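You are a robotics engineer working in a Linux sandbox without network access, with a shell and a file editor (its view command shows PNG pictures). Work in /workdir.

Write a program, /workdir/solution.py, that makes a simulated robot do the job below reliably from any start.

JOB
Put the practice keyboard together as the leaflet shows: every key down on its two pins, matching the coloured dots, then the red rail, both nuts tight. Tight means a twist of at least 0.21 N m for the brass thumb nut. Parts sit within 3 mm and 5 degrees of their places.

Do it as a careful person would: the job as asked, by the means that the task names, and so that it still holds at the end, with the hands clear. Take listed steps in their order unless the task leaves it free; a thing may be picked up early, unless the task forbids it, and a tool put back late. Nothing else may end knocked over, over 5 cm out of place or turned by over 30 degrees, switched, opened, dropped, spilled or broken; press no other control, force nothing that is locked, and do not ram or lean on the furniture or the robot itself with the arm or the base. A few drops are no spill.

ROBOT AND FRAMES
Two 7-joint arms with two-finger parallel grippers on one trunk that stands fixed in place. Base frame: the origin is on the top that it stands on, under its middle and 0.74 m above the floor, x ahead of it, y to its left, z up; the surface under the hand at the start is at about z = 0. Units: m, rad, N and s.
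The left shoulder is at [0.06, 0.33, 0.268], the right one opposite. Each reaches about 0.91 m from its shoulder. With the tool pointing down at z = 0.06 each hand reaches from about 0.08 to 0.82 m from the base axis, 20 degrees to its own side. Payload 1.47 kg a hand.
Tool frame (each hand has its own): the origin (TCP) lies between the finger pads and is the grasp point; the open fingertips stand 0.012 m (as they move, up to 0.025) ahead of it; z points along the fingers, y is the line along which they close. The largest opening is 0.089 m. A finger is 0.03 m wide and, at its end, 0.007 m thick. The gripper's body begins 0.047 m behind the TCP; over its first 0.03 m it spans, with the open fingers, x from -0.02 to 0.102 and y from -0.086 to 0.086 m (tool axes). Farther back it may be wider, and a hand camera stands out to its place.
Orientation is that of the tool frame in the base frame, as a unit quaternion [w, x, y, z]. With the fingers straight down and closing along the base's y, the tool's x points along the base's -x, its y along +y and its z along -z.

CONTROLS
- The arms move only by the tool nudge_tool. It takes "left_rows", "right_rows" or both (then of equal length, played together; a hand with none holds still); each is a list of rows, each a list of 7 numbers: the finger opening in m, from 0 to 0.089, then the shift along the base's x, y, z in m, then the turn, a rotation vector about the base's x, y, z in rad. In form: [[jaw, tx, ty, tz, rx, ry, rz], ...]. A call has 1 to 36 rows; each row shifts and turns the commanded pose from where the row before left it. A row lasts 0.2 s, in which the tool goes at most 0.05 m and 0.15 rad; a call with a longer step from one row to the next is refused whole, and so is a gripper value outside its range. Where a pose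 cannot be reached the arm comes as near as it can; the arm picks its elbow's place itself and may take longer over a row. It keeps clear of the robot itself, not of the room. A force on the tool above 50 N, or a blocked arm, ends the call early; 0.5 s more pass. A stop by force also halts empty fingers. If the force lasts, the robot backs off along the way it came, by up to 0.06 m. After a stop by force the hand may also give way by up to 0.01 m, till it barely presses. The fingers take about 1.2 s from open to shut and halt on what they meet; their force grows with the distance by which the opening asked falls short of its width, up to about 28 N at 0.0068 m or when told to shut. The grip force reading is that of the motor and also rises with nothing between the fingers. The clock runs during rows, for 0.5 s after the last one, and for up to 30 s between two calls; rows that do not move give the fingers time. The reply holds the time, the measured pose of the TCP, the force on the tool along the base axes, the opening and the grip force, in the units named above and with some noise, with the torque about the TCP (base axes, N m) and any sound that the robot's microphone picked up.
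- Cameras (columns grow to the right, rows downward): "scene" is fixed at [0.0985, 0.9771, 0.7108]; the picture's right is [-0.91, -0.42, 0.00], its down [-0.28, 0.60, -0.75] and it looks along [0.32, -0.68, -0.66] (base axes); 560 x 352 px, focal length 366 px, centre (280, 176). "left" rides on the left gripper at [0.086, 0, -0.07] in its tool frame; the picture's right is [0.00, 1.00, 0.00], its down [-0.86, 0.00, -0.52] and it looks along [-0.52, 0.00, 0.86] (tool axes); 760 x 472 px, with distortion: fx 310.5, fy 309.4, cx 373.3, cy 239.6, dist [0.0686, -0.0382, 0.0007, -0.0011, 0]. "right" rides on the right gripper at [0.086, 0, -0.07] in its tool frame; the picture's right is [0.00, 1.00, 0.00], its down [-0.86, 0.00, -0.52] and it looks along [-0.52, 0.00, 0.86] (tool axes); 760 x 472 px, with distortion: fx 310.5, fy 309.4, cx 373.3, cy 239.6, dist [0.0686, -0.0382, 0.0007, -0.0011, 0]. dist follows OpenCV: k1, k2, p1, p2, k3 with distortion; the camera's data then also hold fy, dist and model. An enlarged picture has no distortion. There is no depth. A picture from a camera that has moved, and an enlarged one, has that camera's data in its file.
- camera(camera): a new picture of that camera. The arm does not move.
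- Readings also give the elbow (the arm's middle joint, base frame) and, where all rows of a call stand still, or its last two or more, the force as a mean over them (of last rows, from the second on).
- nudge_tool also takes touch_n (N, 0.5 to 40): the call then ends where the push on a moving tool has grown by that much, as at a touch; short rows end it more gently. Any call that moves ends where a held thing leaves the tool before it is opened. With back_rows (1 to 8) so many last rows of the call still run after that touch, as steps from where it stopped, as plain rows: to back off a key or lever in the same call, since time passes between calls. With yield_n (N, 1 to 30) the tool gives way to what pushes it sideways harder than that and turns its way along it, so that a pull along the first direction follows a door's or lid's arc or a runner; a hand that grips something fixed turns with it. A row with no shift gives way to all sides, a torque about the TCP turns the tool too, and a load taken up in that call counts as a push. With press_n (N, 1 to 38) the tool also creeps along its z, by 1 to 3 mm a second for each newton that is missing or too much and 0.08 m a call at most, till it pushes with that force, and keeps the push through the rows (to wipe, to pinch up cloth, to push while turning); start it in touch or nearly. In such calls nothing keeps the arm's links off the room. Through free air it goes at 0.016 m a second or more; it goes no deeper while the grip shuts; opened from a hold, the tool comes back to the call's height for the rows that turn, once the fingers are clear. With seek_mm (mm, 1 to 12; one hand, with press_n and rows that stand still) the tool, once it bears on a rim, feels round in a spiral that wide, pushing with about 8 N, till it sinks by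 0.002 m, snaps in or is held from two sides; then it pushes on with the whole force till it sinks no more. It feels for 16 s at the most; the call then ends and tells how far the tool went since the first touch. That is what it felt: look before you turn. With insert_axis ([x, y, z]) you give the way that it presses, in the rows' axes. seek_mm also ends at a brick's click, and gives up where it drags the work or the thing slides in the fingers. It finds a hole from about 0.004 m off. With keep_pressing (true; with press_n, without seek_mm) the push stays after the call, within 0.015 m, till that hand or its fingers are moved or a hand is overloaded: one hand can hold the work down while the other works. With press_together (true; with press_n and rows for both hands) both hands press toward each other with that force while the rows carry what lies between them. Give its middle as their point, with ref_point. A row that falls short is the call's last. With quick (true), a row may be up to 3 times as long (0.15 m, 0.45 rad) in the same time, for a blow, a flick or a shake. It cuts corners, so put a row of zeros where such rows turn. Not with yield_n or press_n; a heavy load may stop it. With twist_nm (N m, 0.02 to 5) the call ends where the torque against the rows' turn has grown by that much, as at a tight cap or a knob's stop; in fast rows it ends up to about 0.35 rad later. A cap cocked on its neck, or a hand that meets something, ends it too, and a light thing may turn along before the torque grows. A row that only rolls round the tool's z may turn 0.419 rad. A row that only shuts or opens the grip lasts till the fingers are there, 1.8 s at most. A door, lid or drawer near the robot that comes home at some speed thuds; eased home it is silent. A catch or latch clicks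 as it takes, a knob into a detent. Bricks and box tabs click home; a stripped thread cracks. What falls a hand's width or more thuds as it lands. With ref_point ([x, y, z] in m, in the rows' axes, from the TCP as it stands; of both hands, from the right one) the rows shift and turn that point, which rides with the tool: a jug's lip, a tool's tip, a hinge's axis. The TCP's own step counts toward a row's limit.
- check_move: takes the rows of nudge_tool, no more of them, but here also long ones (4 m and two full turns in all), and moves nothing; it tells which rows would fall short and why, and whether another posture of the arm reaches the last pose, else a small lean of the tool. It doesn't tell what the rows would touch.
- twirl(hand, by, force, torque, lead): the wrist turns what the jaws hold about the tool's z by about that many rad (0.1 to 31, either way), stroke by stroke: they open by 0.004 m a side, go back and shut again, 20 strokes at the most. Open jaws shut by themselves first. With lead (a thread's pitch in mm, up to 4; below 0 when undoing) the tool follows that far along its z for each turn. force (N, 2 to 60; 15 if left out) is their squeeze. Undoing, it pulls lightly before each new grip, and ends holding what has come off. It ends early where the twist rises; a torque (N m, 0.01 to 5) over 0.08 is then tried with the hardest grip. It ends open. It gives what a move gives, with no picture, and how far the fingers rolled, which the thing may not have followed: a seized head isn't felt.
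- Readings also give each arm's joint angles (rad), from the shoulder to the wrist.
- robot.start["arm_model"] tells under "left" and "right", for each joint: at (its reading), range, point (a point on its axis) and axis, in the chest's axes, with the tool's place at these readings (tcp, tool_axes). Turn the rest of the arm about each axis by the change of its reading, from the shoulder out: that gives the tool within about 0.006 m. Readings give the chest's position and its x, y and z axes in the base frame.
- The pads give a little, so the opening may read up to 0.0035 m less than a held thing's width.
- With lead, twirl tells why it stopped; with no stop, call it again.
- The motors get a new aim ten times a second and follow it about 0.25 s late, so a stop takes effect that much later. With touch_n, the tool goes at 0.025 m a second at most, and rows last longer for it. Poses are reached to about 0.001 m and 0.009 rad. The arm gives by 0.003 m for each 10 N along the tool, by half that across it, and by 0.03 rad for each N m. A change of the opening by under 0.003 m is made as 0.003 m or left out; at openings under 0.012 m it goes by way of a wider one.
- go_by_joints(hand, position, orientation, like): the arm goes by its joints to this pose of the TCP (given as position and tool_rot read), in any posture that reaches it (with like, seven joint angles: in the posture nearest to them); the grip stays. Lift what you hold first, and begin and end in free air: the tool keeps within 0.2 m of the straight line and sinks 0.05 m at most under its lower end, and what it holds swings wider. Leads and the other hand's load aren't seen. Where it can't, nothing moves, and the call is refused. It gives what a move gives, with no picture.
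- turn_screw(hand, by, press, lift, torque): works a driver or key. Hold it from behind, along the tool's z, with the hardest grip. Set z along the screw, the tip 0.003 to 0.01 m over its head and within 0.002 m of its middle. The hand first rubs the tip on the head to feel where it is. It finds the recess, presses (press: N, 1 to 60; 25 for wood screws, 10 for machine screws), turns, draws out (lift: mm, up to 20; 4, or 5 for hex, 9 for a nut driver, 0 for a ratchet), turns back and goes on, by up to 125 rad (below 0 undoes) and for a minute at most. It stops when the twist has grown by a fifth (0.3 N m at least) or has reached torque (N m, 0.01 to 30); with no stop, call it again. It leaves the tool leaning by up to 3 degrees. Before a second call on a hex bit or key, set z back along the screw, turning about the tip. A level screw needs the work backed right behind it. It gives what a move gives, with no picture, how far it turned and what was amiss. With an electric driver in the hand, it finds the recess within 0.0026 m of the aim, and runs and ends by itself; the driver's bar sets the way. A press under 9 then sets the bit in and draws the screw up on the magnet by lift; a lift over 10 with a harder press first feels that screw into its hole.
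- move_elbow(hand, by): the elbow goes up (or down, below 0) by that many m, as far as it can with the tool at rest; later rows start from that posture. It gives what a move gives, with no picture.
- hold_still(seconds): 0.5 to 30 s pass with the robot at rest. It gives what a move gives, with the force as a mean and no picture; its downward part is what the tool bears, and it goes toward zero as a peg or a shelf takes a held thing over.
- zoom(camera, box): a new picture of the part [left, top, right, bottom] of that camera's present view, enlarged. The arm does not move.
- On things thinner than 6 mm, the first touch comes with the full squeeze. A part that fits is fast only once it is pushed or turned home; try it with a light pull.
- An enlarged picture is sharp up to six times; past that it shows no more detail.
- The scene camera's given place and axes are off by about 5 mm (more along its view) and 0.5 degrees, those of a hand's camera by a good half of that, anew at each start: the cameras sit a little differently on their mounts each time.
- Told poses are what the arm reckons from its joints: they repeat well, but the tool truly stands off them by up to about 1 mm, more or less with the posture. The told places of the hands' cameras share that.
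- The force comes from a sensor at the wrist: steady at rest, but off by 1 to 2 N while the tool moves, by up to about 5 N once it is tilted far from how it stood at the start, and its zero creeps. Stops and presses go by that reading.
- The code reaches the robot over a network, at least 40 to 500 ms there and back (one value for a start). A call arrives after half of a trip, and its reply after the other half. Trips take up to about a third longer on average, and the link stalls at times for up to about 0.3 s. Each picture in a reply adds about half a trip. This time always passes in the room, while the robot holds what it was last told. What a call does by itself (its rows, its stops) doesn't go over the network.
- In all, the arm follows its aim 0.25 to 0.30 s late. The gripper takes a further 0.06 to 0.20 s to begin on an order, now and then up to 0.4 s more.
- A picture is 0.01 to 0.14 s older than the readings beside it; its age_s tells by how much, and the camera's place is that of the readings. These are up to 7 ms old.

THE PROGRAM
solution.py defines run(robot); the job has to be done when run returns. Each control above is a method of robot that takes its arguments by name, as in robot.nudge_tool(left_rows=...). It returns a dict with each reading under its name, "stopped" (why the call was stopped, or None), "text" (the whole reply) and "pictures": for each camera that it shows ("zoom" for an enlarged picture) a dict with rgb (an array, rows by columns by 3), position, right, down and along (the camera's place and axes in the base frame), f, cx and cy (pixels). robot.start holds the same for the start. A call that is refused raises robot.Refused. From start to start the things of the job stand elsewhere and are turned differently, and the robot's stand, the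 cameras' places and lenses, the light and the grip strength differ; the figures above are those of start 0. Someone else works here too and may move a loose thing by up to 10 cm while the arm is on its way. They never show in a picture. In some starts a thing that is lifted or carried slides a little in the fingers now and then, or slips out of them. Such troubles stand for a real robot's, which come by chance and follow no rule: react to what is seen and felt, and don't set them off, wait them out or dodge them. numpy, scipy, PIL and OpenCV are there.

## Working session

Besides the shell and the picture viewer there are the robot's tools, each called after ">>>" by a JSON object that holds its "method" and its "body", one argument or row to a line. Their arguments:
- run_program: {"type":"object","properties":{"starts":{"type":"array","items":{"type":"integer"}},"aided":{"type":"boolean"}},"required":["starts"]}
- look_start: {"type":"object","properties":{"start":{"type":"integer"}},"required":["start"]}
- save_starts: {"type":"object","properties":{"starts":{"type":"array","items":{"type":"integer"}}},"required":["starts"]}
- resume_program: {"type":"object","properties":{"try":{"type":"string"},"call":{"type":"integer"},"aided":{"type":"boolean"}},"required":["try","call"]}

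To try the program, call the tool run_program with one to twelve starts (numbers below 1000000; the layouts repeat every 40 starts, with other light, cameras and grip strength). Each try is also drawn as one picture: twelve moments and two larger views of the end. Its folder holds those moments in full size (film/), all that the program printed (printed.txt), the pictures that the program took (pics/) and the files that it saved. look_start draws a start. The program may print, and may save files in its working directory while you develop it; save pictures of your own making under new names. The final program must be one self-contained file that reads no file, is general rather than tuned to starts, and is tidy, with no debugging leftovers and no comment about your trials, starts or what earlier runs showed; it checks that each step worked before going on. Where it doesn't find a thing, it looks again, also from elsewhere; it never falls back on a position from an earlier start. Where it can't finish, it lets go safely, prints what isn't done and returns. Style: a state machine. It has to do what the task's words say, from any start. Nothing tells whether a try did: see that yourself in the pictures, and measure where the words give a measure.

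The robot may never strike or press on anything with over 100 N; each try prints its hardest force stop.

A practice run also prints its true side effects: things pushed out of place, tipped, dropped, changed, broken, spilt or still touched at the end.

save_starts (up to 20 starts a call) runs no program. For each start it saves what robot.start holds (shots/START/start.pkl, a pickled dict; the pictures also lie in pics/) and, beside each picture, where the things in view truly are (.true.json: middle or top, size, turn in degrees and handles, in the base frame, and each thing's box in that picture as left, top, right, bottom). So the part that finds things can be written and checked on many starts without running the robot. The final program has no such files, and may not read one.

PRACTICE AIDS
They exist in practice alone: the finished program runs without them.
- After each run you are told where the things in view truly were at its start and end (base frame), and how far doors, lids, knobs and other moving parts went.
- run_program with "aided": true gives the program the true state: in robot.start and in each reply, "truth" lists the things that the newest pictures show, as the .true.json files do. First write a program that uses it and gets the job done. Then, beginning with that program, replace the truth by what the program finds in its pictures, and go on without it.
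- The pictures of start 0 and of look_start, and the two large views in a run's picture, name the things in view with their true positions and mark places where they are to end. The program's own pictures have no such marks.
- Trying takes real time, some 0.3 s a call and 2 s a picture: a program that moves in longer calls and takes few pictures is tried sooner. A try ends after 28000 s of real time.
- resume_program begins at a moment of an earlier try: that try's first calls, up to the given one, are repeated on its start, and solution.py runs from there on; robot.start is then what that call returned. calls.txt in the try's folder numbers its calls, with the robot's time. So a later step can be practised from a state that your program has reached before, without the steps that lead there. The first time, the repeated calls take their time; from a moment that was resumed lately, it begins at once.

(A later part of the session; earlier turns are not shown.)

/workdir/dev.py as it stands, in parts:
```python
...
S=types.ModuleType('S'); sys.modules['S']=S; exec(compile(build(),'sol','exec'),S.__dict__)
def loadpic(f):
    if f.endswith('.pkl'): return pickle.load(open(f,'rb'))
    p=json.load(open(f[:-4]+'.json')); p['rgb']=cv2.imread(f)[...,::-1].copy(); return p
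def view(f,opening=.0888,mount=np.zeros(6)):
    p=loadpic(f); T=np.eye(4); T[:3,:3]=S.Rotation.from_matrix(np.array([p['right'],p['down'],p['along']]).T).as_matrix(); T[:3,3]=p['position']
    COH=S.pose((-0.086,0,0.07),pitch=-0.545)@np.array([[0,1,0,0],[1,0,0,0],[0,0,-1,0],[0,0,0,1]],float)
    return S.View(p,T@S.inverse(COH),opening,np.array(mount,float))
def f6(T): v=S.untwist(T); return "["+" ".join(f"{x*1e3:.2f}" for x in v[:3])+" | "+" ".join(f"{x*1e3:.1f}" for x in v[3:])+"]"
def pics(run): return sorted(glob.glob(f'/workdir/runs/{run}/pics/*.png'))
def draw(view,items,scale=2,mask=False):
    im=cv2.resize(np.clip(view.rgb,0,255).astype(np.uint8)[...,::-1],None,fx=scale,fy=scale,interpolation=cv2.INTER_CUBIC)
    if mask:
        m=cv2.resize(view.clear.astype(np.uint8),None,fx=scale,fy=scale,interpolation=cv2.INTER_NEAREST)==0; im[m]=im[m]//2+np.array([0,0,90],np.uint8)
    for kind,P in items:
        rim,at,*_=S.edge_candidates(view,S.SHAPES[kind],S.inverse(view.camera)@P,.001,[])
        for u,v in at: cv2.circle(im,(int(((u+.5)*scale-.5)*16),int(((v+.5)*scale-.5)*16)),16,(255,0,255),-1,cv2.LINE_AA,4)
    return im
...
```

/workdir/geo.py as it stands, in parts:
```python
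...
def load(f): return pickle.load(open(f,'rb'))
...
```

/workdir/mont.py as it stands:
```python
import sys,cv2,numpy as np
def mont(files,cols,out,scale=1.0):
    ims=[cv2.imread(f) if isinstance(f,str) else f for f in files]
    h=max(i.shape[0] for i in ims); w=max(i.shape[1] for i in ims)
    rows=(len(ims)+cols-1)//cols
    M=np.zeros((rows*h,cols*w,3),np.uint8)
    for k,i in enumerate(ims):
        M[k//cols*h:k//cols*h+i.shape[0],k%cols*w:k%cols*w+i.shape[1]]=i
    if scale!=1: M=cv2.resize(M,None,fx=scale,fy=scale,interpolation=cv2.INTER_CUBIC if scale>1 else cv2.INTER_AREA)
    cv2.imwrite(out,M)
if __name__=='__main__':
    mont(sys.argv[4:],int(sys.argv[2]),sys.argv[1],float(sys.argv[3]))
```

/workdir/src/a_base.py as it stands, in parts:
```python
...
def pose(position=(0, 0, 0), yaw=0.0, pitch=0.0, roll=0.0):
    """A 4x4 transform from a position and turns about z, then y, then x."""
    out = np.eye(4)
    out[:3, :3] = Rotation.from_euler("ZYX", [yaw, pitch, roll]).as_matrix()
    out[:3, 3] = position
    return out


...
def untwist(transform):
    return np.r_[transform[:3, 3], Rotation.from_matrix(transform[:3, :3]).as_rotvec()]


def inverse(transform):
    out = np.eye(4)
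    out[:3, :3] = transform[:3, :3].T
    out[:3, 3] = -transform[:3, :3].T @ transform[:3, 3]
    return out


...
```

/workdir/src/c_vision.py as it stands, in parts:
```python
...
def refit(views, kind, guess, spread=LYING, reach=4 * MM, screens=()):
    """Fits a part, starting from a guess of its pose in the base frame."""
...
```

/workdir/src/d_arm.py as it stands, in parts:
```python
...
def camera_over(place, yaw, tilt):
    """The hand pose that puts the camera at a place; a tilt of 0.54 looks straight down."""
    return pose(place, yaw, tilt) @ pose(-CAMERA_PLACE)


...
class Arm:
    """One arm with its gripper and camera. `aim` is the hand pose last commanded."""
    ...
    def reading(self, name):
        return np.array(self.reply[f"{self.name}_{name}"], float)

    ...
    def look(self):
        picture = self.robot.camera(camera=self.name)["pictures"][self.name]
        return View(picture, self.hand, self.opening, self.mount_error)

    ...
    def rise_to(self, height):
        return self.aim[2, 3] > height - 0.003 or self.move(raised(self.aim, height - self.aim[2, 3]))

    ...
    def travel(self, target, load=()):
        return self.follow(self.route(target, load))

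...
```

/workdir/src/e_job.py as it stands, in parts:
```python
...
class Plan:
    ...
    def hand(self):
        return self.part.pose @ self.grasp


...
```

```bash
cd /workdir && sed -n '/^carry/,$p' runs/018_start0/log.txt | cut -c1-420
```

```text
carry call 36 t 60.2 red rail left
    #39 fit rail [-0.11 1.34 -0.44 | -0.3 10.6 3.4] sh 0.97 n 77 col 0.37
    #39 fit dots [0.07 -0.50 0.25 | 0.0 0.2 -0.2] sh 0.82 n 119 col 0.02
lower call 39 t 64.0 red rail left
    #41 fit rail [-0.31 0.39 -0.27 | -0.0 4.0 -1.4] sh 0.90 n 82 col 0.26
      ! 42 nudge_tool stopped in row 4 (left hand): the force on the tool changed by as much as was asked; the commanded pose now lies on the row's line, as far along as the tool got []
    #43 fit rail [0.50 -0.29 -0.52 | 0.2 -7.4 -1.1] sh 0.85 n 88 col 0.37
    F [-0.2  0.3 -0.5] [-0.06 -0.03  0.  ] w 0.0221 held [0.07 1.44 -1.24 | -0.1 7.1 0.8]
carry call 44 t 69.4 red rail left
    #47 fit rail [-0.41 -0.13 -0.69 | -0.1 7.1 3.9] sh 0.94 n 87 col 0.38
    #47 fit dots [0.18 0.20 0.05 | -0.0 0.1 -0.8] sh 0.84 n 116 col 0.03
lower call 47 t 72.0 red rail left
    #49 fit rail [0.40 0.33 -0.38 | -0.0 -0.1 -3.4] sh 0.88 n 89 col 0.36
      ! 50 nudge_tool stopped in row 4 (left hand): the force on the tool changed by as much as was asked; the commanded pose now lies on the row's line, as far along as the tool got []
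    #51 fit rail [-0.19 0.18 0.28 | 0.0 5.3 -0.5] sh 0.80 n 90 col 0.37
    F [-0.3  0.5 -0.1] [-0.09 -0.04  0.  ] w 0.0221 held [-0.13 1.83 -2.03 | -0.2 19.5 0.8]
carry call 52 t 77.7 red rail left
    #55 fit rail [-0.02 -0.12 -0.12 | -0.0 -1.0 2.0] sh 0.93 n 89 col 0.38
    #55 fit dots [0.22 0.13 0.07 | -0.0 0.1 1.0] sh 0.81 n 116 col 0.02
lower call 55 t 80.3 red rail left
    #57 fit rail [0.35 -0.18 0.19 | 0.1 -0.6 -1.8] sh 0.89 n 87 col 0.36
      ! 58 nudge_tool stopped in row 5 (left hand): the force on the tool changed by as much as was asked; the commanded pose now lies on the row's line, as far along as the tool got []
    #59 fit rail [-0.25 0.42 0.25 | -0.0 -0.3 -1.1] sh 0.83 n 86 col 0.37
    F [-0.1  0.5 -0.4] [-0.07 -0.02  0.  ] w 0.0221 held [-0.05 1.95 -1.72 | -0.2 17.6 -0.1]
carry call 60 t 85.9 red rail left
    #63 fit rail [0.00 -0.67 -0.09 | 0.1 5.3 3.0] sh 0.94 n 79 col 0.38
    #63 fit dots [-0.05 -0.32 -0.07 | -0.0 -0.0 -1.1] sh 0.84 n 118 col 0.13
lower call 63 t 88.5 red rail left
    #65 fit rail [0.19 0.62 0.43 | -0.1 -6.2 -2.2] sh 0.85 n 84 col 0.37
      ! 66 nudge_tool stopped in row 8 (left hand): the force on the tool changed by as much as was asked; the commanded pose now lies on the row's line, as far along as the tool got []
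    #67 fit rail [0.18 -0.56 -0.03 | 0.2 6.5 1.1] sh 0.88 n 78 col 0.38
    F [-0.1  0.4 -0.4] [-0.07 -0.02  0.  ] w 0.0221 held [0.32 1.34 -1.42 | 0.0 23.1 1.8]
carry call 68 t 94.7 red rail left
    #71 fit rail [-0.46 0.01 0.10 | 0.0 2.6 0.5] sh 0.95 n 79 col 0.38
    #71 fit dots [-0.26 0.09 0.13 | 0.0 0.1 0.2] sh 0.85 n 118 col 0.13
lower call 71 t 97.3 red rail left
    #73 fit rail [-0.06 0.28 -0.16 | -0.0 -7.3 -1.8] sh 0.79 n 78 col 0.37
      ! 74 nudge_tool stopped in row 4 (left hand): the force on the tool changed by as much as was asked; the commanded pose now lies on the row's line, as far along as the tool got []
    #75 fit rail [0.07 0.03 -0.13 | 0.0 2.1 -0.3] sh 0.90 n 79 col 0.37
    F [-0.1  0.1 -0.3] [-0.05 -0.04  0.  ] w 0.0221 held [-0.14 1.66 -1.61 | 0.0 20.7 0.3]
carry call 76 t 102.8 red rail left
    #79 fit rail [0.07 -0.17 0.14 | 0.1 9.0 1.4] sh 0.94 n 79 col 0.38
    #79 fit dots [0.29 0.07 0.07 | 0.0 0.1 1.1] sh 0.83 n 119 col 0.02
lower call 79 t 105.5 red rail left
    #81 fit rail [-0.02 0.28 -0.14 | -0.0 -8.4 -1.9] sh 0.90 n 79 col 0.37
    #83 fit rail [-0.06 -0.52 0.16 | 0.1 13.0 3.5] sh 0.94 n 79 col 0.38
    F [-0.7  1.8 -0.2] [-0.06 -0.02  0.07] w 0.0221 held [-0.15 1.25 -1.45 | 0.3 34.3 3.2]
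release call 83 t 110.1 red rail left
inspect call 85 t 113.1 red rail left
    #88 fit dots [-0.44 0.37 -0.02 | 0.0 -0.0 1.5] sh 0.98 n 123 col 0.94
    #88 fit rail [-0.79 -0.27 -0.97 | 1.7 2.5 -1.7] sh 0.81 n 86 col 0.95
choose call 88 t 117.8 red rail left
    plan left cost 0.51 open 0.0395 grasp [0.00 0.00 28.77 | 0.0 0.0 392.7]  [-1.4  1.1  0.3 -2.4  7.1  1.4]
locate call 89 t 119.3 thumb nut 1 left
    #91 detect nut [133.79 144.95 -0.01 | -0.1 0.0 -0.0] 0.77 44 0.98 ; [193.59 -134.69 0.00 | 0.0 -0.0 -0.0] 0.95 44 0.79 ; [134.19 133.26 0.01 | 0.1 -0.0 -0.0] 0.43 44 0.44
    plan left cost 0.51 open 0.0395 grasp [0.00 0.00 28.77 | 0.0 0.0 392.7]  
grasp call 91 t 121.4 thumb nut 1 left
    #94 fit nut [0.19 -0.01 -0.02 | -0.0 0.2 0.0] sh 0.91 n 44 col 0.93
    F [0.  0.5 0.5] [-0.05  0.    0.  ] w 0.0275 held [0.00 0.00 0.00 | 0.0 0.0 0.0]
carry call 96 t 129.6 thumb nut 1 left
    #99 fit nut [0.07 -1.79 -0.84 | 0.1 3.1 0.0] sh 0.97 n 33 col 0.98
    #99 fit dots [0.53 -0.50 -0.02 | 0.0 0.0 -2.3] sh 0.84 n 112 col 0.04
lower call 99 t 133.9 thumb nut 1 left
    #101 fit nut [-0.05 0.38 0.23 | 0.2 6.5 -0.0] sh 1.00 n 34 col 0.97
    #103 fit nut [0.36 -0.48 -0.18 | 0.3 -5.8 0.0] sh 1.00 n 34 col 0.98
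    F [-0.2  0.2  0.1] [-0.04 -0.03  0.  ] w 0.0275 held [0.38 -1.90 -0.79 | 0.6 3.8 -0.0]
at [0.19 -0.40 5.79 | 2.0 -0.4 2.0] [-0.2  0.2  0.1] t: 137.5
left_position: [0.4985, 0.1926, 0.1066]
left_tool_rot: [0.002, -0.685, 0.729, 0.002]
left_force: [-0.2, 0.2, 0.1]
left_ft_torque: [-0.04, -0.03, 0.0]
left_gripper_width: 0.0275
left_gripper_force: 28.4
left_joint angles: [-0.583, 0.229, 0.906, 2.241, -0.265, 0.777, -1.134]
left_elbow: [0.165, 0.3501, 0.5462]
right_position: [0.2498, -0.62, 0.3695]
right_tool_rot: [0.0, 0.479, 0.878, -0.001]
right_force: [0.3, -0.2, 0.0]
right_ft_torque: [0.05, 0.04, -0.01]
right_gripper_width: 0.0888
right_gripper_force: 0.1
right_joint angles: [-2.861, 0.78, 2.347, 2.014, -0.532, 1.714, -2.571]
right_elbow: [-0.1031, -0.4161, 0.5023]
left joints allow a turn about the tool's z of: [2.443, -4.363]
chest position: [-0.0001, -0.0, 0.2679]
chest axes: [[1.0, 0.0, 0.0], [0.0, 1.0, 0.0], [0.0, 0.0, 1.0]]
      ! 104 twirl None ['fingers rolled: 3.002', 'strokes: 3']
twirl 3.0 t 154.5 [-0.58 1.26 4.20 | -3.1 -1.4 -905.5] [-0.1  0.4  0.4] [-0.06 -0.02  0.  ] 0.0416 [-0.66   0.244  0.977  2.253 -0.295  0.766 -2.021] ['stopped', 'text', 't', 'chest position', 'chest axes', 'fingers rolled', 'strokes', 'truth', 'pictures']
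      ! 106 twirl None ['fingers rolled: 6.301', 'strokes: 3']
twirl 6.3 t 183.6 [-1.25 2.65 3.19 | 0.3 1.7 -916.2] [0.  0.4 0.8] [-0.07 -0.01  0.  ] 0.042 [-0.487  0.195  0.799  2.26  -0.206  0.75  -2.096] ['stopped', 'text', 't', 'chest position', 'chest axes', 'fingers rolled', 'strokes', 'truth', 'pictures']
      ! 108 twirl None ['fingers rolled: 12.008', 'strokes: 5']
twirl 12 t 235.1 [-0.32 2.75 1.19 | -0.5 2.5 -360.6] [-0.1  1.   0.2] [-0.15 -0.03  0.01] 0.042 [-0.466  0.195  0.778  2.264 -0.204  0.747 -1.541] ['stopped', 'text', 't', 'chest position', 'chest axes', 'fingers rolled', 'strokes', 'truth', 'pictures']
      ! 110 twirl None ['fingers rolled: 17.453', 'strokes: 7']
twirl 31 t 300.3 [-0.57 6.75 -1.44 | 18.4 -12.5 -2112.0] [-0.1  0.4  0.6] [-0.08 -0.01  0.  ] 0.042 [-0.874  0.389  1.211  2.251 -0.534  0.817 -3.053] ['stopped', 'text', 't', 'chest position', 'chest axes', 'fingers rolled', 'strokes', 'truth', 'pictures']
      ! 112 twirl the twist at the wrist rose to the torque asked for ['fingers rolled: 2.653', 'strokes: 3', 'stopped: the twist at the wrist rose to the torque asked for']
twirl 31 t 327.6 [0.08 5.59 -2.62 | 2.1 -12.9 -1169.0] [-0.2  0.3  0.5] [-0.07 -0.03  0.  ] 0.0416 [-0.585  0.22   0.895  2.279 -0.276  0.733 -2.3  ] ['stopped', 'text', 't', 'chest position', 'chest axes', 'fingers rolled', 'strokes', 'truth', 'pictures']
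release call 113 t 327.6 thumb nut 1 left
inspect call 115 t 330.6 thumb nut 1 left
    #117 fit dots [-2.24 2.66 -0.30 | 0.1 -0.2 21.2] sh 0.96 n 95 col 0.94
    #117 fit nut [0.00 0.00 0.00 | 0.0 0.0 0.0] sh 0.00 n 0 col 0.00
finish call 117 t 332.3 thumb nut 1 left
```

View /workdir/runs/018_start0/film.png

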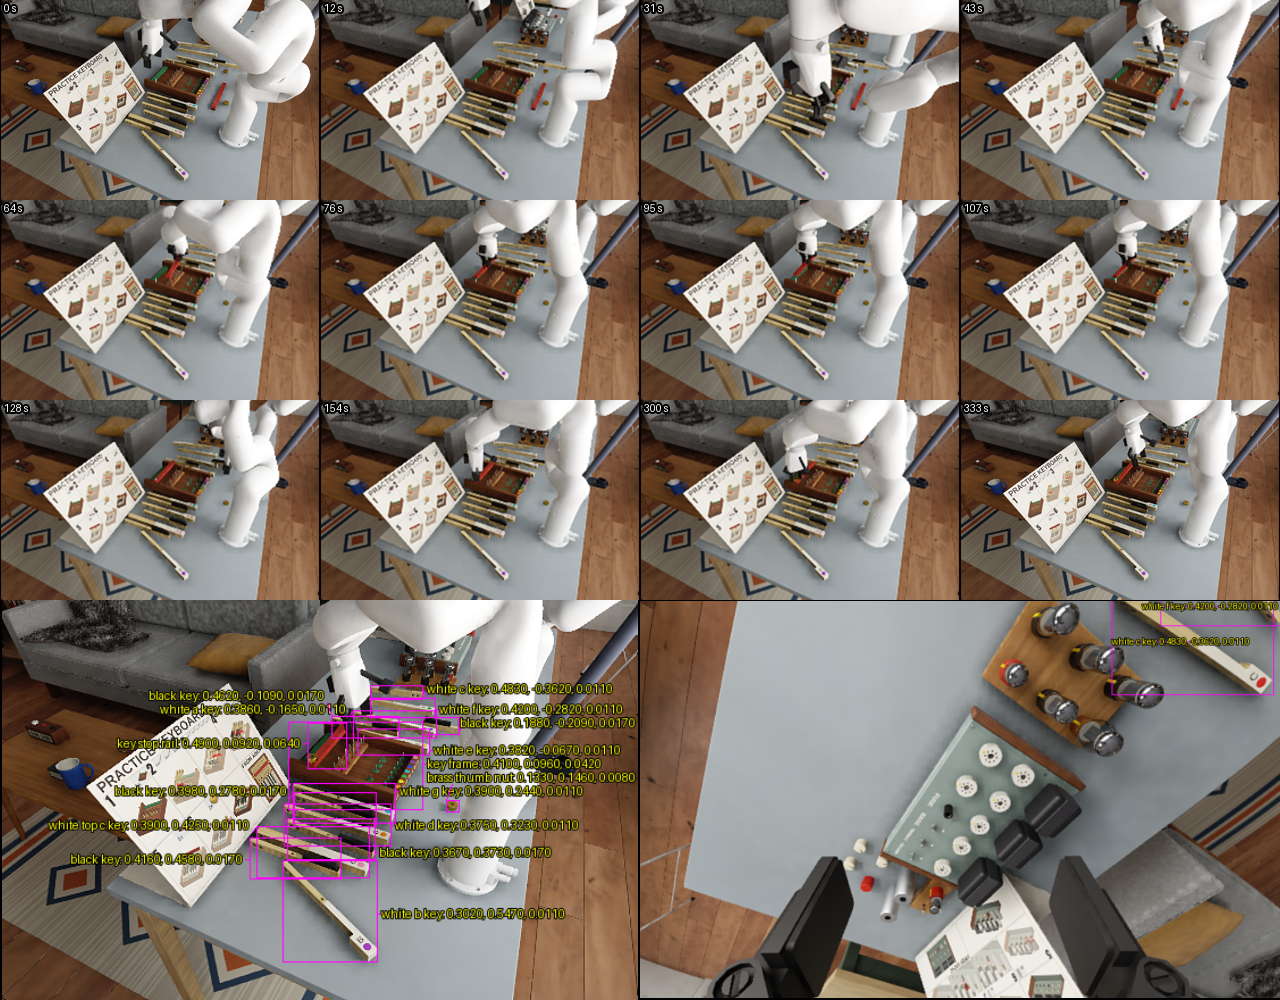

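```bash
cd /workdir && cat > t8.py <<'E'
from dev import *
from mont import mont
P=pics('018_start0')
print([p.split('/')[-1][:3] for p in P])
mont(P[-9:],3,'v/a.png',0.75)
mont([P[k] for k in (17,18,19,33,34,35)],3,'v/b.png',0.75)
E
python3 t8.py; tail -22 runs/018_start0/calls.txt | cut -c1-200
```

```text
['000', '000', '000', '006', '009', '011', '014', '018', '020', '023', '025', '029', '032', '034', '036', '039', '042', '049', '051', '053', '058', '060', '063', '067', '070', '072', '077', '079', '081', '086', '088', '091', '095', '098', '100', '106', '110', '113', '119', '122', '124', '127', '130', '133', '136', '139', '143']
96 129.6 s nudge_tool
97 131.0 s nudge_tool
98 133.9 s nudge_tool
99 134.0 s camera
100 135.8 s nudge_tool
101 135.9 s camera
102 137.5 s nudge_tool
103 137.6 s camera
104 154.5 s twirl
105 154.6 s camera
106 183.6 s twirl
107 183.7 s camera
108 235.1 s twirl
109 235.2 s camera
110 300.3 s twirl
111 300.4 s camera
112 327.6 s twirl
113 327.7 s camera
114 329.0 s nudge_tool
115 330.6 s nudge_tool
116 332.3 s nudge_tool
117 332.4 s camera
```

View /workdir/v/a.png

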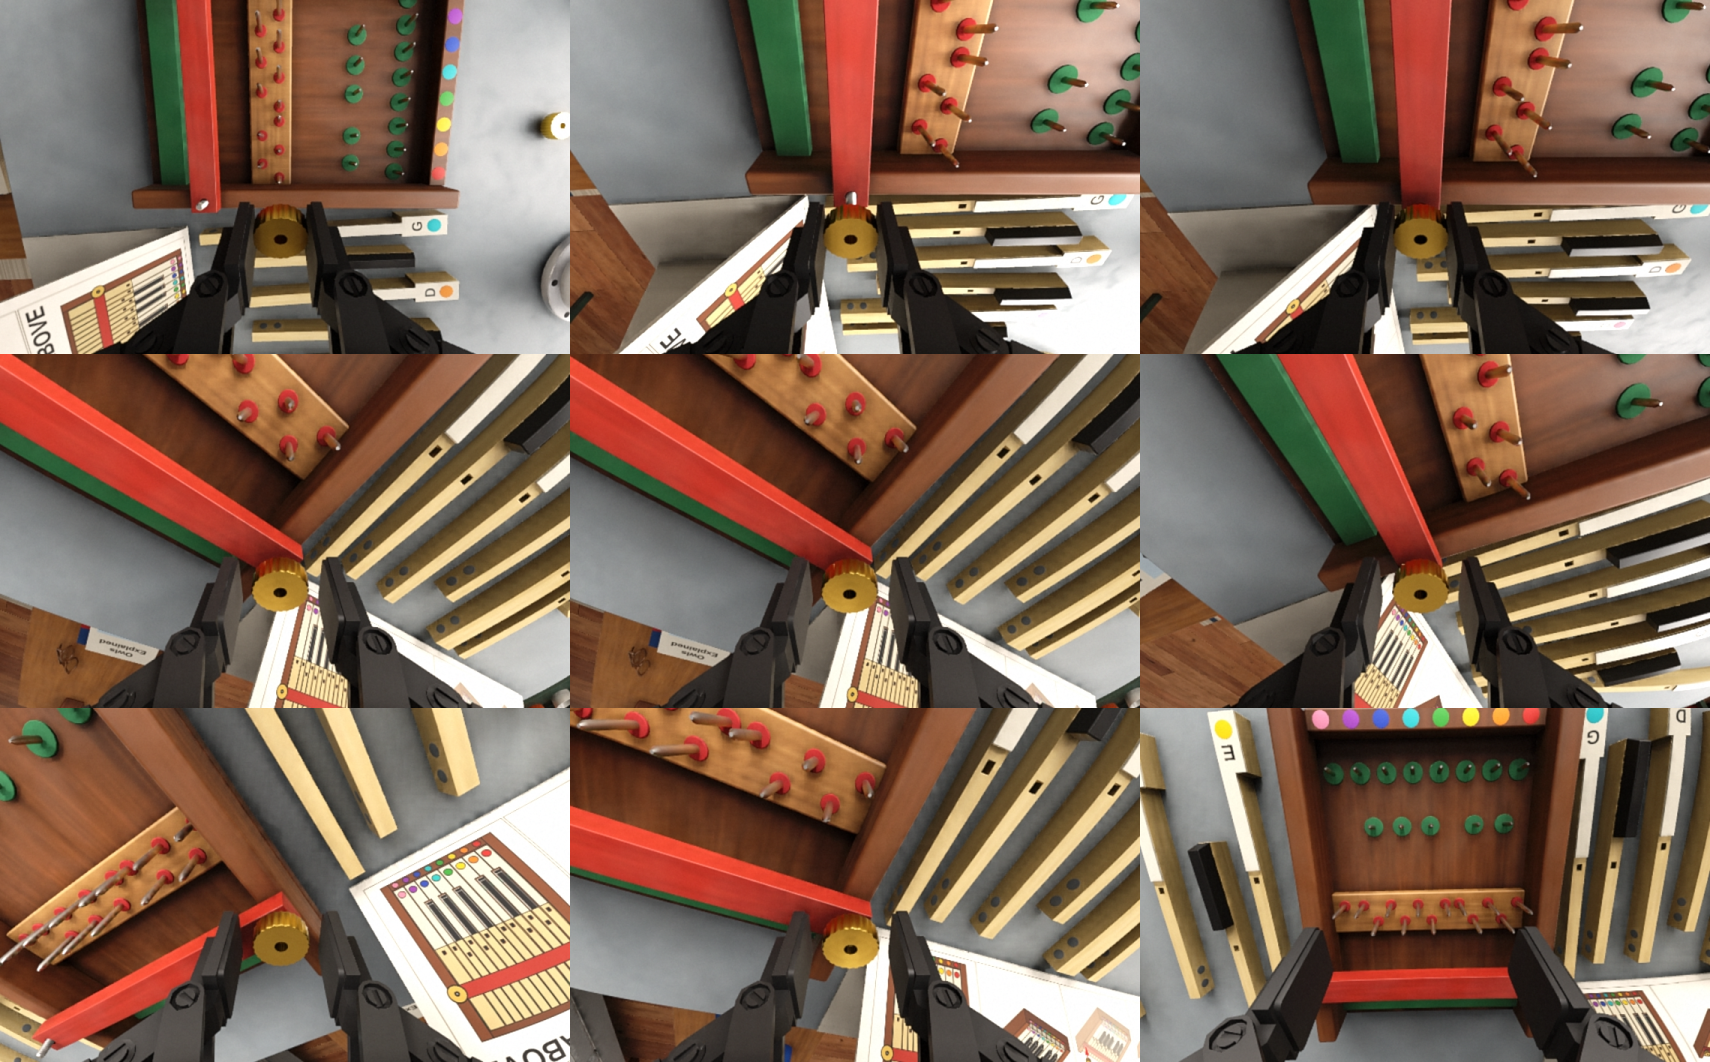

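View /workdir/v/b.png

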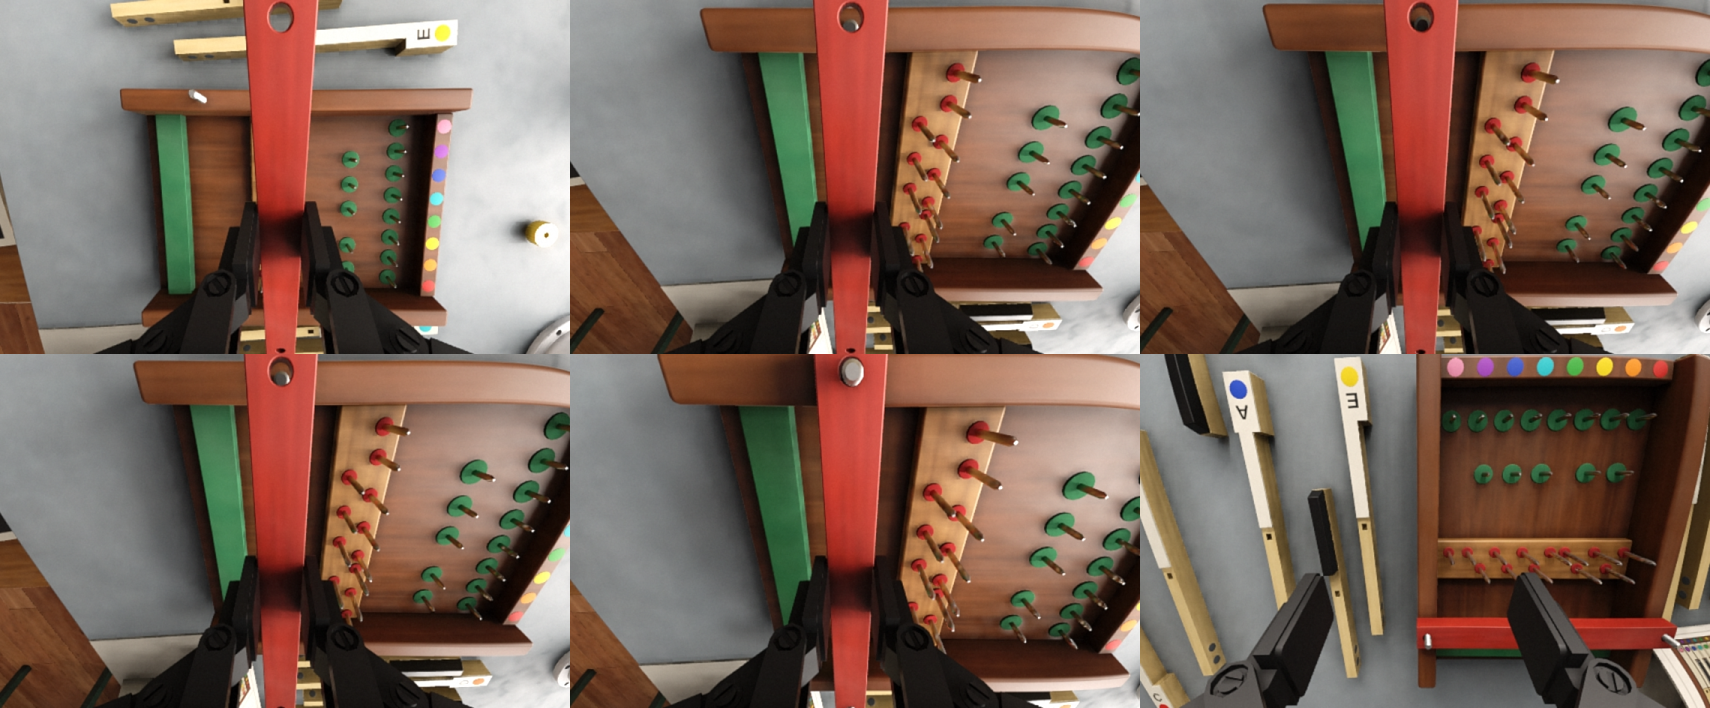

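```bash
cd /workdir && cat > t8.py <<'E'
from dev import *
from mont import mont
P=pics('018_start0')
M=np.array([-1.4,1.1,.3,-2.4,7.1,1.4])*1e-3
ims=[]
for f,turn in zip(P[-7:-1],(0,3,9.3,21.3,38.75,41.4)):
    v=view(f,.042 if turn else .0275,M)
    g=v.hand@S.pose((0,0.0,-.0288))
    s=S.refit([v],'nut',g,(.004,.004,.003,.003,.003,.01),reach=.006)
    s=S.refit([v],'nut',s.pose,(.004,.004,.003,.003,.003,.01),reach=.003)
    print(turn,np.round(v.hand[:3,3]*1e3,2),np.round(s.pose[:3,3]*1e3,2),f6(S.inverse(v.hand)@s.pose),s.share,s.count)
    ims.append(draw(v,[('nut',s.pose)],4)[250*4:380*4,300*4:450*4])
mont(ims,3,'v/a.png')
ims=[cv2.resize(cv2.imread(P[k])[:90,325:425],None,fx=3.4,fy=3.4,interpolation=cv2.INTER_CUBIC) for k in (18,19,21,22,24,25,27,28,30,31,33,34)]
mont(ims,4,'v/b.png')
E
python3 t8.py
```

```text
0 [499.94 192.06 105.69] [500.42 192.35  76.94] [0.23 -0.45 -28.75 | 0.3 -0.1 0.0] 1.0 33
3 [498.5  193.54 104.41] [498.71 192.78  75.46] [-0.36 -0.57 -28.95 | -0.3 0.1 0.0] 0.9545454545454546 44
9.3 [497.36 193.58 103.26] [498.68 193.28  74.2 ] [0.90 -0.87 -29.06 | -0.4 -0.0 0.0] 0.9545454545454546 44
21.3 [496.84 193.55 101.33] [497.61 193.93  72.64] [0.69 -0.45 -28.68 | -0.5 0.4 0.0] 0.9772727272727273 44
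38.75 [495.42 195.53  98.94] [495.81 195.58  69.55] [0.32 -0.24 -29.39 | -0.1 0.1 -0.0] 0.9545454545454546 44
41.4 [495.23 196.    97.37] [496.44 196.06  69.27] [0.79 -0.41 -28.11 | -1.2 0.3 0.0] 0.9545454545454546 44
```

View /workdir/v/a.png

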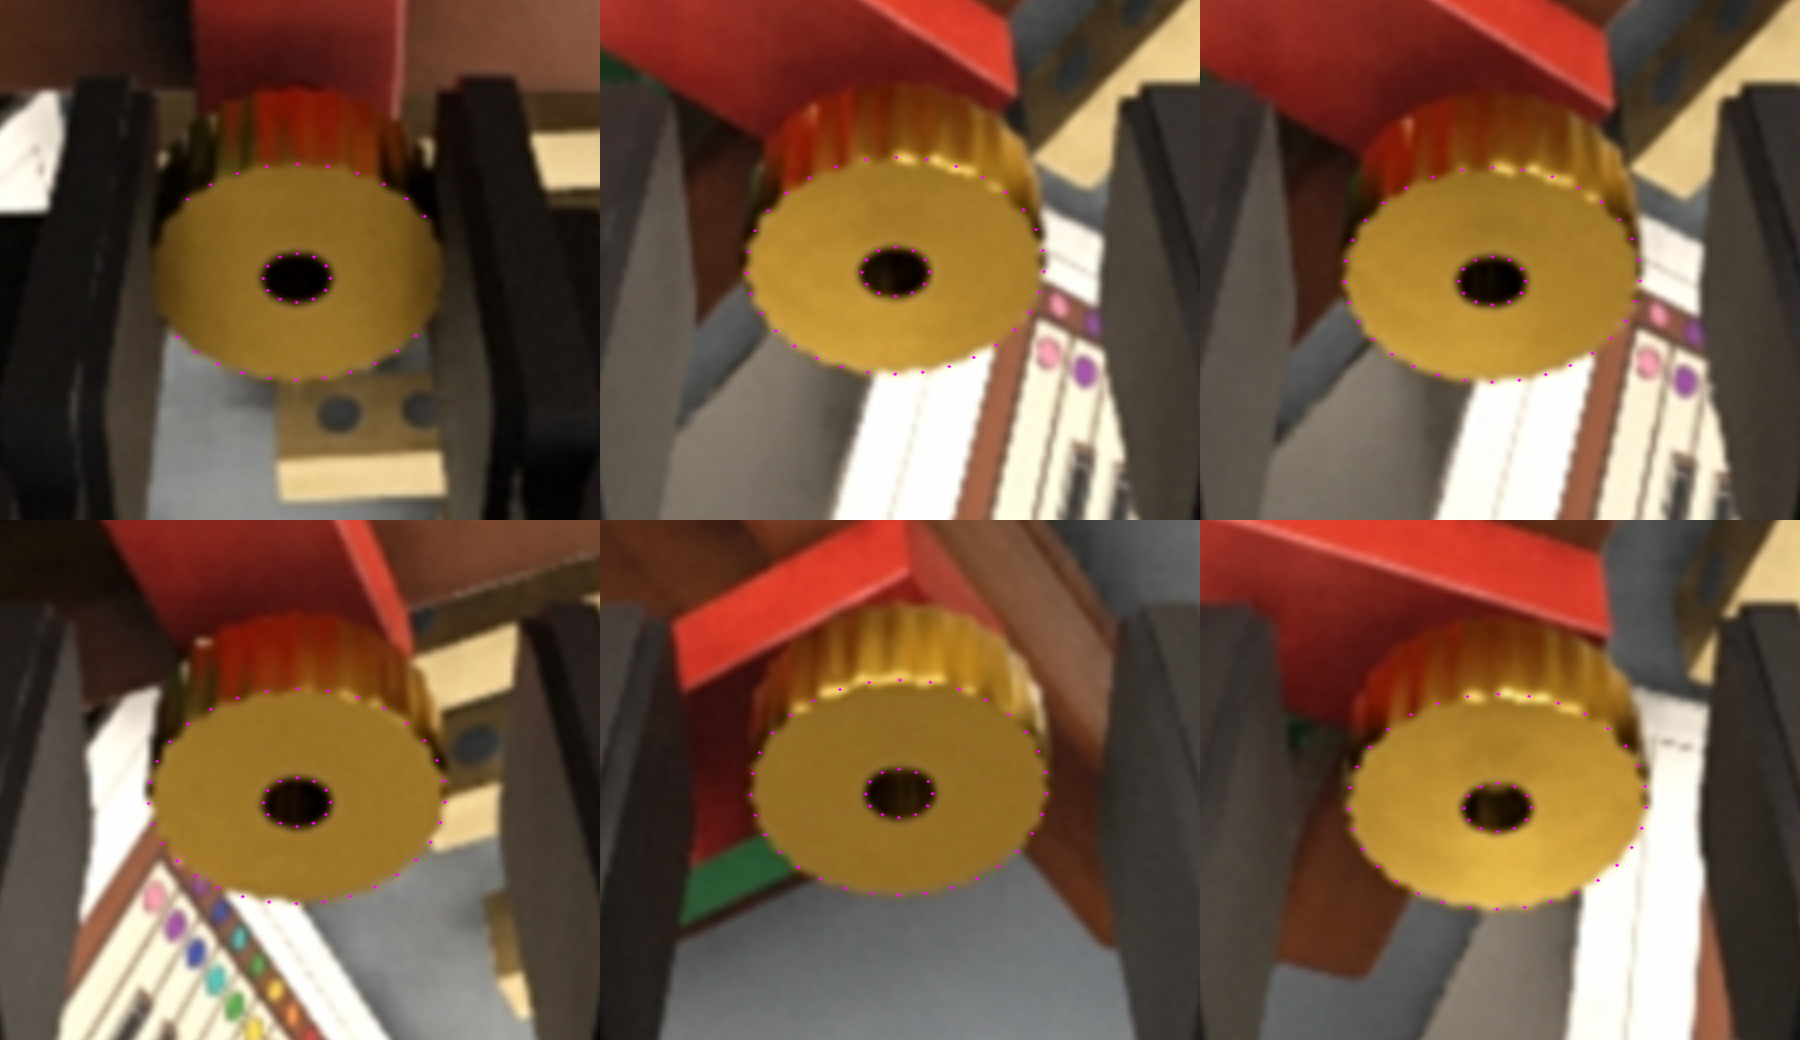

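View /workdir/v/b.png

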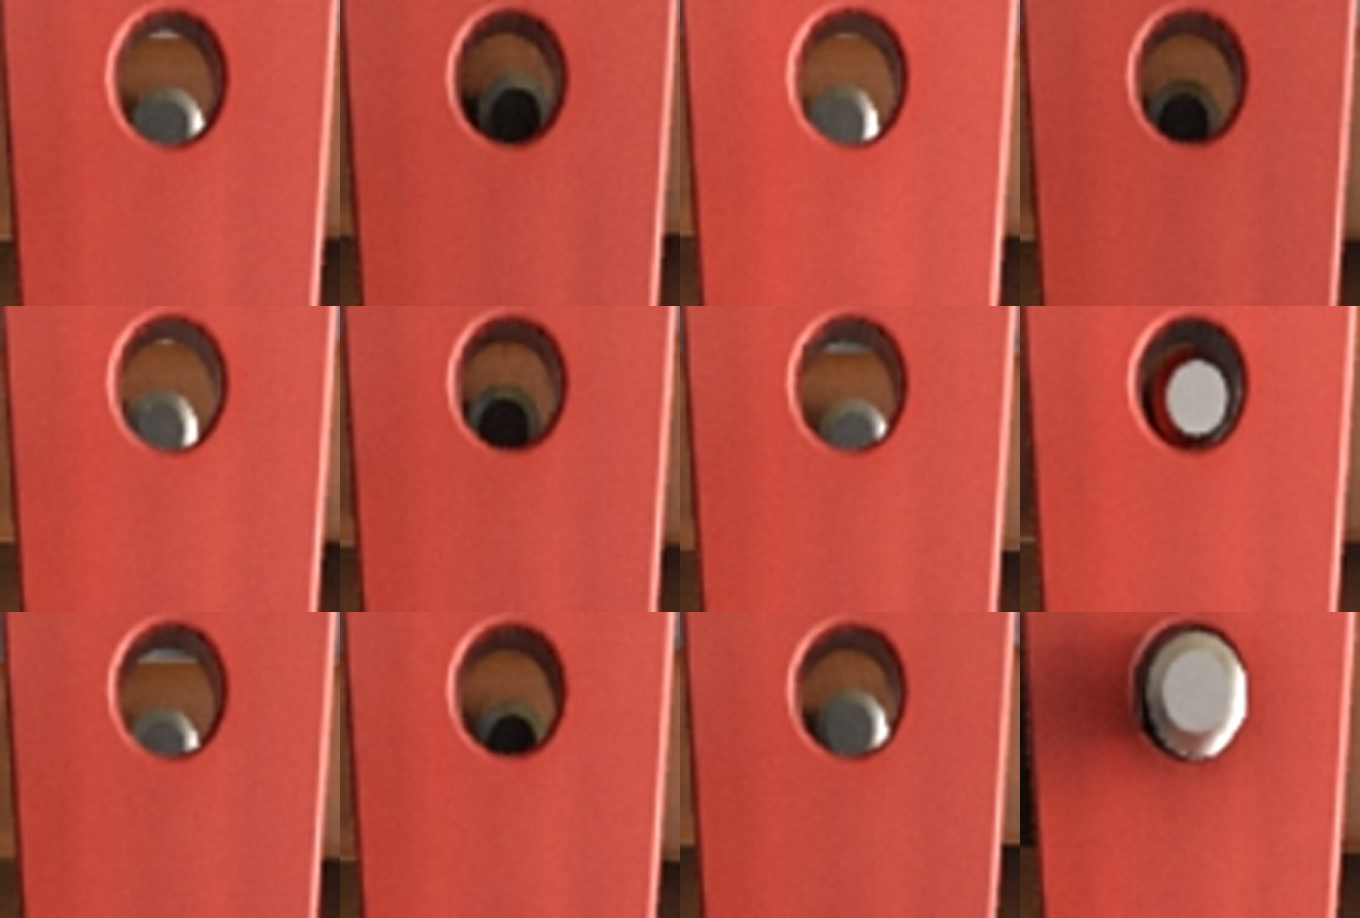

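```bash
cd /workdir
cat > t8.py <<'E'
from dev import *
P=pics('018_start0')
def H(pos,q):
    T=np.eye(4); T[:3,:3]=S.Rotation.from_quat(np.roll(q,-1)).as_matrix(); T[:3,3]=pos; return T@S.TOOL_TO_HAND
def told(p):
    T=np.eye(4); T[:3,:3]=S.Rotation.from_matrix(np.array([p['right'],p['down'],p['along']]).T).as_matrix(); T[:3,3]=p['position']; return T
COH=S.pose((-0.086,0,0.07),pitch=-0.545)@np.array([[0,1,0,0],[1,0,0,0],[0,0,-1,0],[0,0,0,1]],float)
for s in (0,1,2,3,4):
  st=pickle.load(open(f'shots/{s}/start.pkl','rb'))
  for a in ('left','right'):
    print(s,a,f6(S.inverse(COH)@S.inverse(H(st[a+'_position'],st[a+'_tool_rot']))@told(st['pictures'][a])),st[a+'_tool_rot'])
print(f6(S.inverse(COH)@S.inverse(H([0.4985,0.1926,0.1066],[0.002,-0.685,0.729,0.002]))@told(loadpic(P[-7]))))
print({k:v for k,v in loadpic(P[-7]).items() if k!='rgb'})
print({k:v for k,v in st['pictures']['left'].items() if k!='rgb'})
E
python3 t8.py
```

```text
0 left [-0.20 0.15 0.91 | 0.0 -0.9 0.1] [0.0, 0.0, 1.0, 0.0]
0 right [-0.60 0.06 0.18 | 0.1 -0.8 -1.2] [0.001, 0.002, 1.0, 0.001]
1 left [-1.00 -0.11 0.75 | -0.7 0.2 0.1] [0.0, 0.0, 1.0, 0.0]
1 right [-0.57 -0.12 -0.19 | -0.2 0.7 0.4] [0.0, 0.001, 1.0, 0.0]
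2 left [-1.50 -0.57 0.62 | -0.1 0.6 -0.3] [0.001, 0.0, 1.0, 0.0]
2 right [-0.40 -0.43 -0.26 | -0.3 0.6 0.5] [0.0, 0.0, 1.0, 0.0]
3 left [1.00 -0.09 0.53 | 2.0 0.9 -0.4] [0.0, 0.0, 1.0, 0.0]
3 right [0.50 0.24 0.06 | 2.3 0.9 -1.0] [0.001, 0.0, 1.0, 0.0]
4 left [1.00 0.24 0.96 | 0.8 0.1 1.2] [0.0, 0.0, 1.0, 0.0]
4 right [0.30 0.34 0.21 | 0.0 -0.5 0.0] [0.0, 0.0, 1.0, 0.0]
[-1.28 -0.62 0.45 | 2.3 -1.3 1.3]
{'position': [0.4944, 0.106, 0.1754], 'right': [-0.998, 0.0639, -0.0003], 'down': [0.0545, 0.8516, 0.5213], 'along': [0.0336, 0.5202, -0.8534], 'f': 310.5, 'cx': 373.3, 'cy': 239.6, 'fy': 309.4, 'dist': [0.0686, -0.0382, 0.0007, -0.0011, 0], 'model': 'radial', 'age_s': 0.08}
{'position': array([0.272 , 0.1612, 0.3938]), 'right': array([1.e-03, 1.e+00, 7.e-04]), 'down': array([ 0.8555, -0.0011,  0.5177]), 'along': array([ 5.177e-01,  1.000e-04, -8.555e-01]), 'f': 310.5, 'cx': 373.3, 'cy': 239.6, 'fy': 309.4, 'dist': array([ 0.0686, -0.0382,  0.0007, -0.0011,  0.    ]), 'model': 'radial', 'age_s': 0.045}
```

```bash
cd /workdir && cat > x_cam.py <<'E'

def f6(T): v=untwist(T); return "["+" ".join(f"{x*1e3:.2f}" for x in v[:3])+" | "+" ".join(f"{x*1e3:.1f}" for x in v[3:])+"]"
def run(robot):
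    a=Arm(robot,'left'); b=Arm(robot,'right'); b.travel(pose((0.25,-.62,.37),-1))
    COH=pose((-0.086,0,0.07),pitch=-0.545)@np.array([[0,1,0,0],[1,0,0,0],[0,0,-1,0],[0,0,0,1]],float)
    for T in [pose((.42,.1,.17),1.5,.4),pose((.49,.1,.12),1.5),pose((.49,.1,.17),0,.4),pose((.49,.2,.12),0),pose((.3,.5,.12),0)]:
        a.travel(T); h0=a.hand; v=a.look()
        a.reply=robot.hold_still(seconds=1.0); h1=a.hand; w=a.look()
        print('miss',f6(inverse(T)@h0),'settle',f6(inverse(h0)@h1),'cam moved',f6(inverse(v.told)@w.told),'mount',f6(inverse(COH)@inverse(h1)@w.told))
    print(robot.camera(camera='left')['text'])
    print(a.reply['left_position'],a.reply['left_tool_rot'])
E
python3 dev.py x_cam.py
```

```text
(no output)
```

>>> {"method": "run_program", "body": {
  "starts": [0],
  "aided": true
}}

```text
start 0: the program ran to its end; ended at 34 s after 23 calls; force stops 0; side effects: none; picture: runs/019_start0/film.png
truly, at the start (base frame, m): key frame middle [0.411, 0.094, 0.042], turned -94.0 degrees; white c key middle [0.483, -0.362, 0.011], turned 99.0 degrees; white d key middle [0.375, 0.323, 0.011], turned -89.0 degrees; white e key middle [0.382, -0.067, 0.011], turned -90.0 degrees; white f key middle [0.42, -0.282, 0.011], turned -88.0 degrees; white g key middle [0.39, 0.244, 0.011], turned -90.0 degrees; white a key middle [0.386, -0.165, 0.011], turned -91.0 degrees; white b key middle [0.302, 0.547, 0.011], turned -115.0 degrees; white top c key middle [0.39, 0.425, 0.011], turned -90.0 degrees; black key middle [0.398, 0.278, 0.017], turned -91.0 degrees; black key middle [0.367, 0.373, 0.017], turned -92.0 degrees; black key middle [0.416, 0.458, 0.017], turned -90.0 degrees; black key middle [0.462, -0.109, 0.017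], turned -89.0 degrees; black key middle [0.188, -0.209, 0.017], turned 94.0 degrees; key stop rail middle [0.177, 0.101, 0.007], turned 88.0 degrees; brass thumb nut middle [0.133, 0.146, 0.008], turned -93.0 degrees
truly, at the end (base frame, m): key frame middle [0.411, 0.094, 0.042], turned -94.0 degrees; white c key middle [0.483, -0.362, 0.011], turned 99.0 degrees; white d key middle [0.375, 0.323, 0.011], turned -89.0 degrees; white f key middle [0.42, -0.282, 0.011], turned -88.0 degrees; white g key middle [0.39, 0.244, 0.011], turned -90.0 degrees; white b key middle [0.302, 0.547, 0.011], turned -115.0 degrees; white top c key middle [0.39, 0.425, 0.011], turned -90.0 degrees; black key middle [0.398, 0.278, 0.017], turned -91.0 degrees; black key middle [0.367, 0.373, 0.017], turned -92.0 degrees; black key middle [0.416, 0.458, 0.017], turned -90.0 degrees; key stop rail middle [0.177, 0.101, 0.007], turned 88.0 degrees; brass thumb nut middle [0.133, 0.146, 0.008], turned -93.0 degrees; leaflet middle [0.639, 0.445, 0.133], turned -90.0 degrees; tall valve middle [0.36, -0.531, 0.057], turned -90.0 degrees; short valve middle [0.29, -0.531, 0.041], turned -90.0 degrees; tall valve middle [0.29, -0.465, 0.057], turned -90.0 degrees
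miss [0.18 0.41 -0.25 | 3.0 -3.7 0.7] settle [0.06 -0.09 0.13 | 0.3 -0.3 -1.3] cam moved [0.00 0.00 0.00 | -0.0 -0.5 1.0] mount [-1.05 -0.28 0.52 | 2.9 -1.0 -0.1]
miss [-0.50 -0.04 0.30 | 1.5 -1.4 -1.4] settle [0.19 0.21 0.10 | -1.4 -1.5 0.0] cam moved [0.11 0.08 0.05 | 0.5 0.1 -0.1] mount [-1.12 -0.26 0.14 | 4.0 -0.7 0.2]
miss [0.04 -0.30 -0.85 | -1.6 0.7 -2.4] settle [0.04 0.10 -0.09 | -2.4 -0.0 1.6] cam moved [0.00 -0.11 0.08 | -0.2 0.3 -0.8] mount [-0.14 0.52 0.48 | 0.9 0.3 1.8]
miss [-0.40 -0.10 0.20 | 2.0 2.0 4.0] settle [0.10 -0.20 0.00 | 0.0 0.0 0.0] cam moved [-0.20 0.14 -0.03 | 0.1 0.3 0.3] mount [-0.42 0.56 1.12 | 0.6 -1.2 1.1]
miss [0.00 0.20 -0.20 | -4.0 2.0 6.0] settle [0.30 -0.40 0.10 | 2.0 2.0 -2.0] cam moved [-0.20 0.17 0.10 | 0.1 -0.4 1.6] mount [0.10 0.10 1.04 | -0.4 -1.3 0.4]
taken
[0.3003, 0.4998, 0.1199] [-0.002, -0.002, 1.0, -0.001]
```

```bash
cd /workdir && cat > x_cam.py <<'E'

import pickle
def run(robot):
    fr=[t for t in robot.start['truth'] if t['name']=='key frame'][0] if isinstance(robot.start['truth'],list) else None
    F=pose((*fr['centre'][:2],0),np.radians(fr['yaw']+90))
    a=Arm(robot,'left'); b=Arm(robot,'right'); out=[]
    for arm,other in ((a,b),(b,a)):
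        other.rise_to(.37); other.travel(pose((0.25,.62*other.side,.37),other.side))
        s=arm.side
        for T in [camera_over((-0.13, 0.09, 0.27), -0.6, 0.3),camera_over((-0.13, -0.09, 0.27), 0.6, 0.3),camera_over((-0.02, 0, 0.27), 0, 0.5),camera_over((-0.14, 0, 0.23), 0, 0.05),
                  pose((.015,-.015*s,.17),1.57*s,.4),pose((.082,-.015*s,.125),1.57*s),pose((.015,.08,.17),0,.4),pose((.015,-.08,.17),0,.4),pose((.055,.08,.115),0),pose((.055,-.08,.115),0),pose((.055,0,.115),0),
                  pose((0,0,.2),2.6*s,.4),pose((.082,.105*s,.125),1.57*s)]:
            arm.travel(F@T); p=robot.camera(camera=arm.name)['pictures'][arm.name]
            out.append((arm.name,p,arm.hand,arm.reading('joint angles')))
    pickle.dump((F,out,robot.start['arm_model']),open('views.pkl','wb'))
E
python3 dev.py x_cam.py
```

```text
(no output)
```

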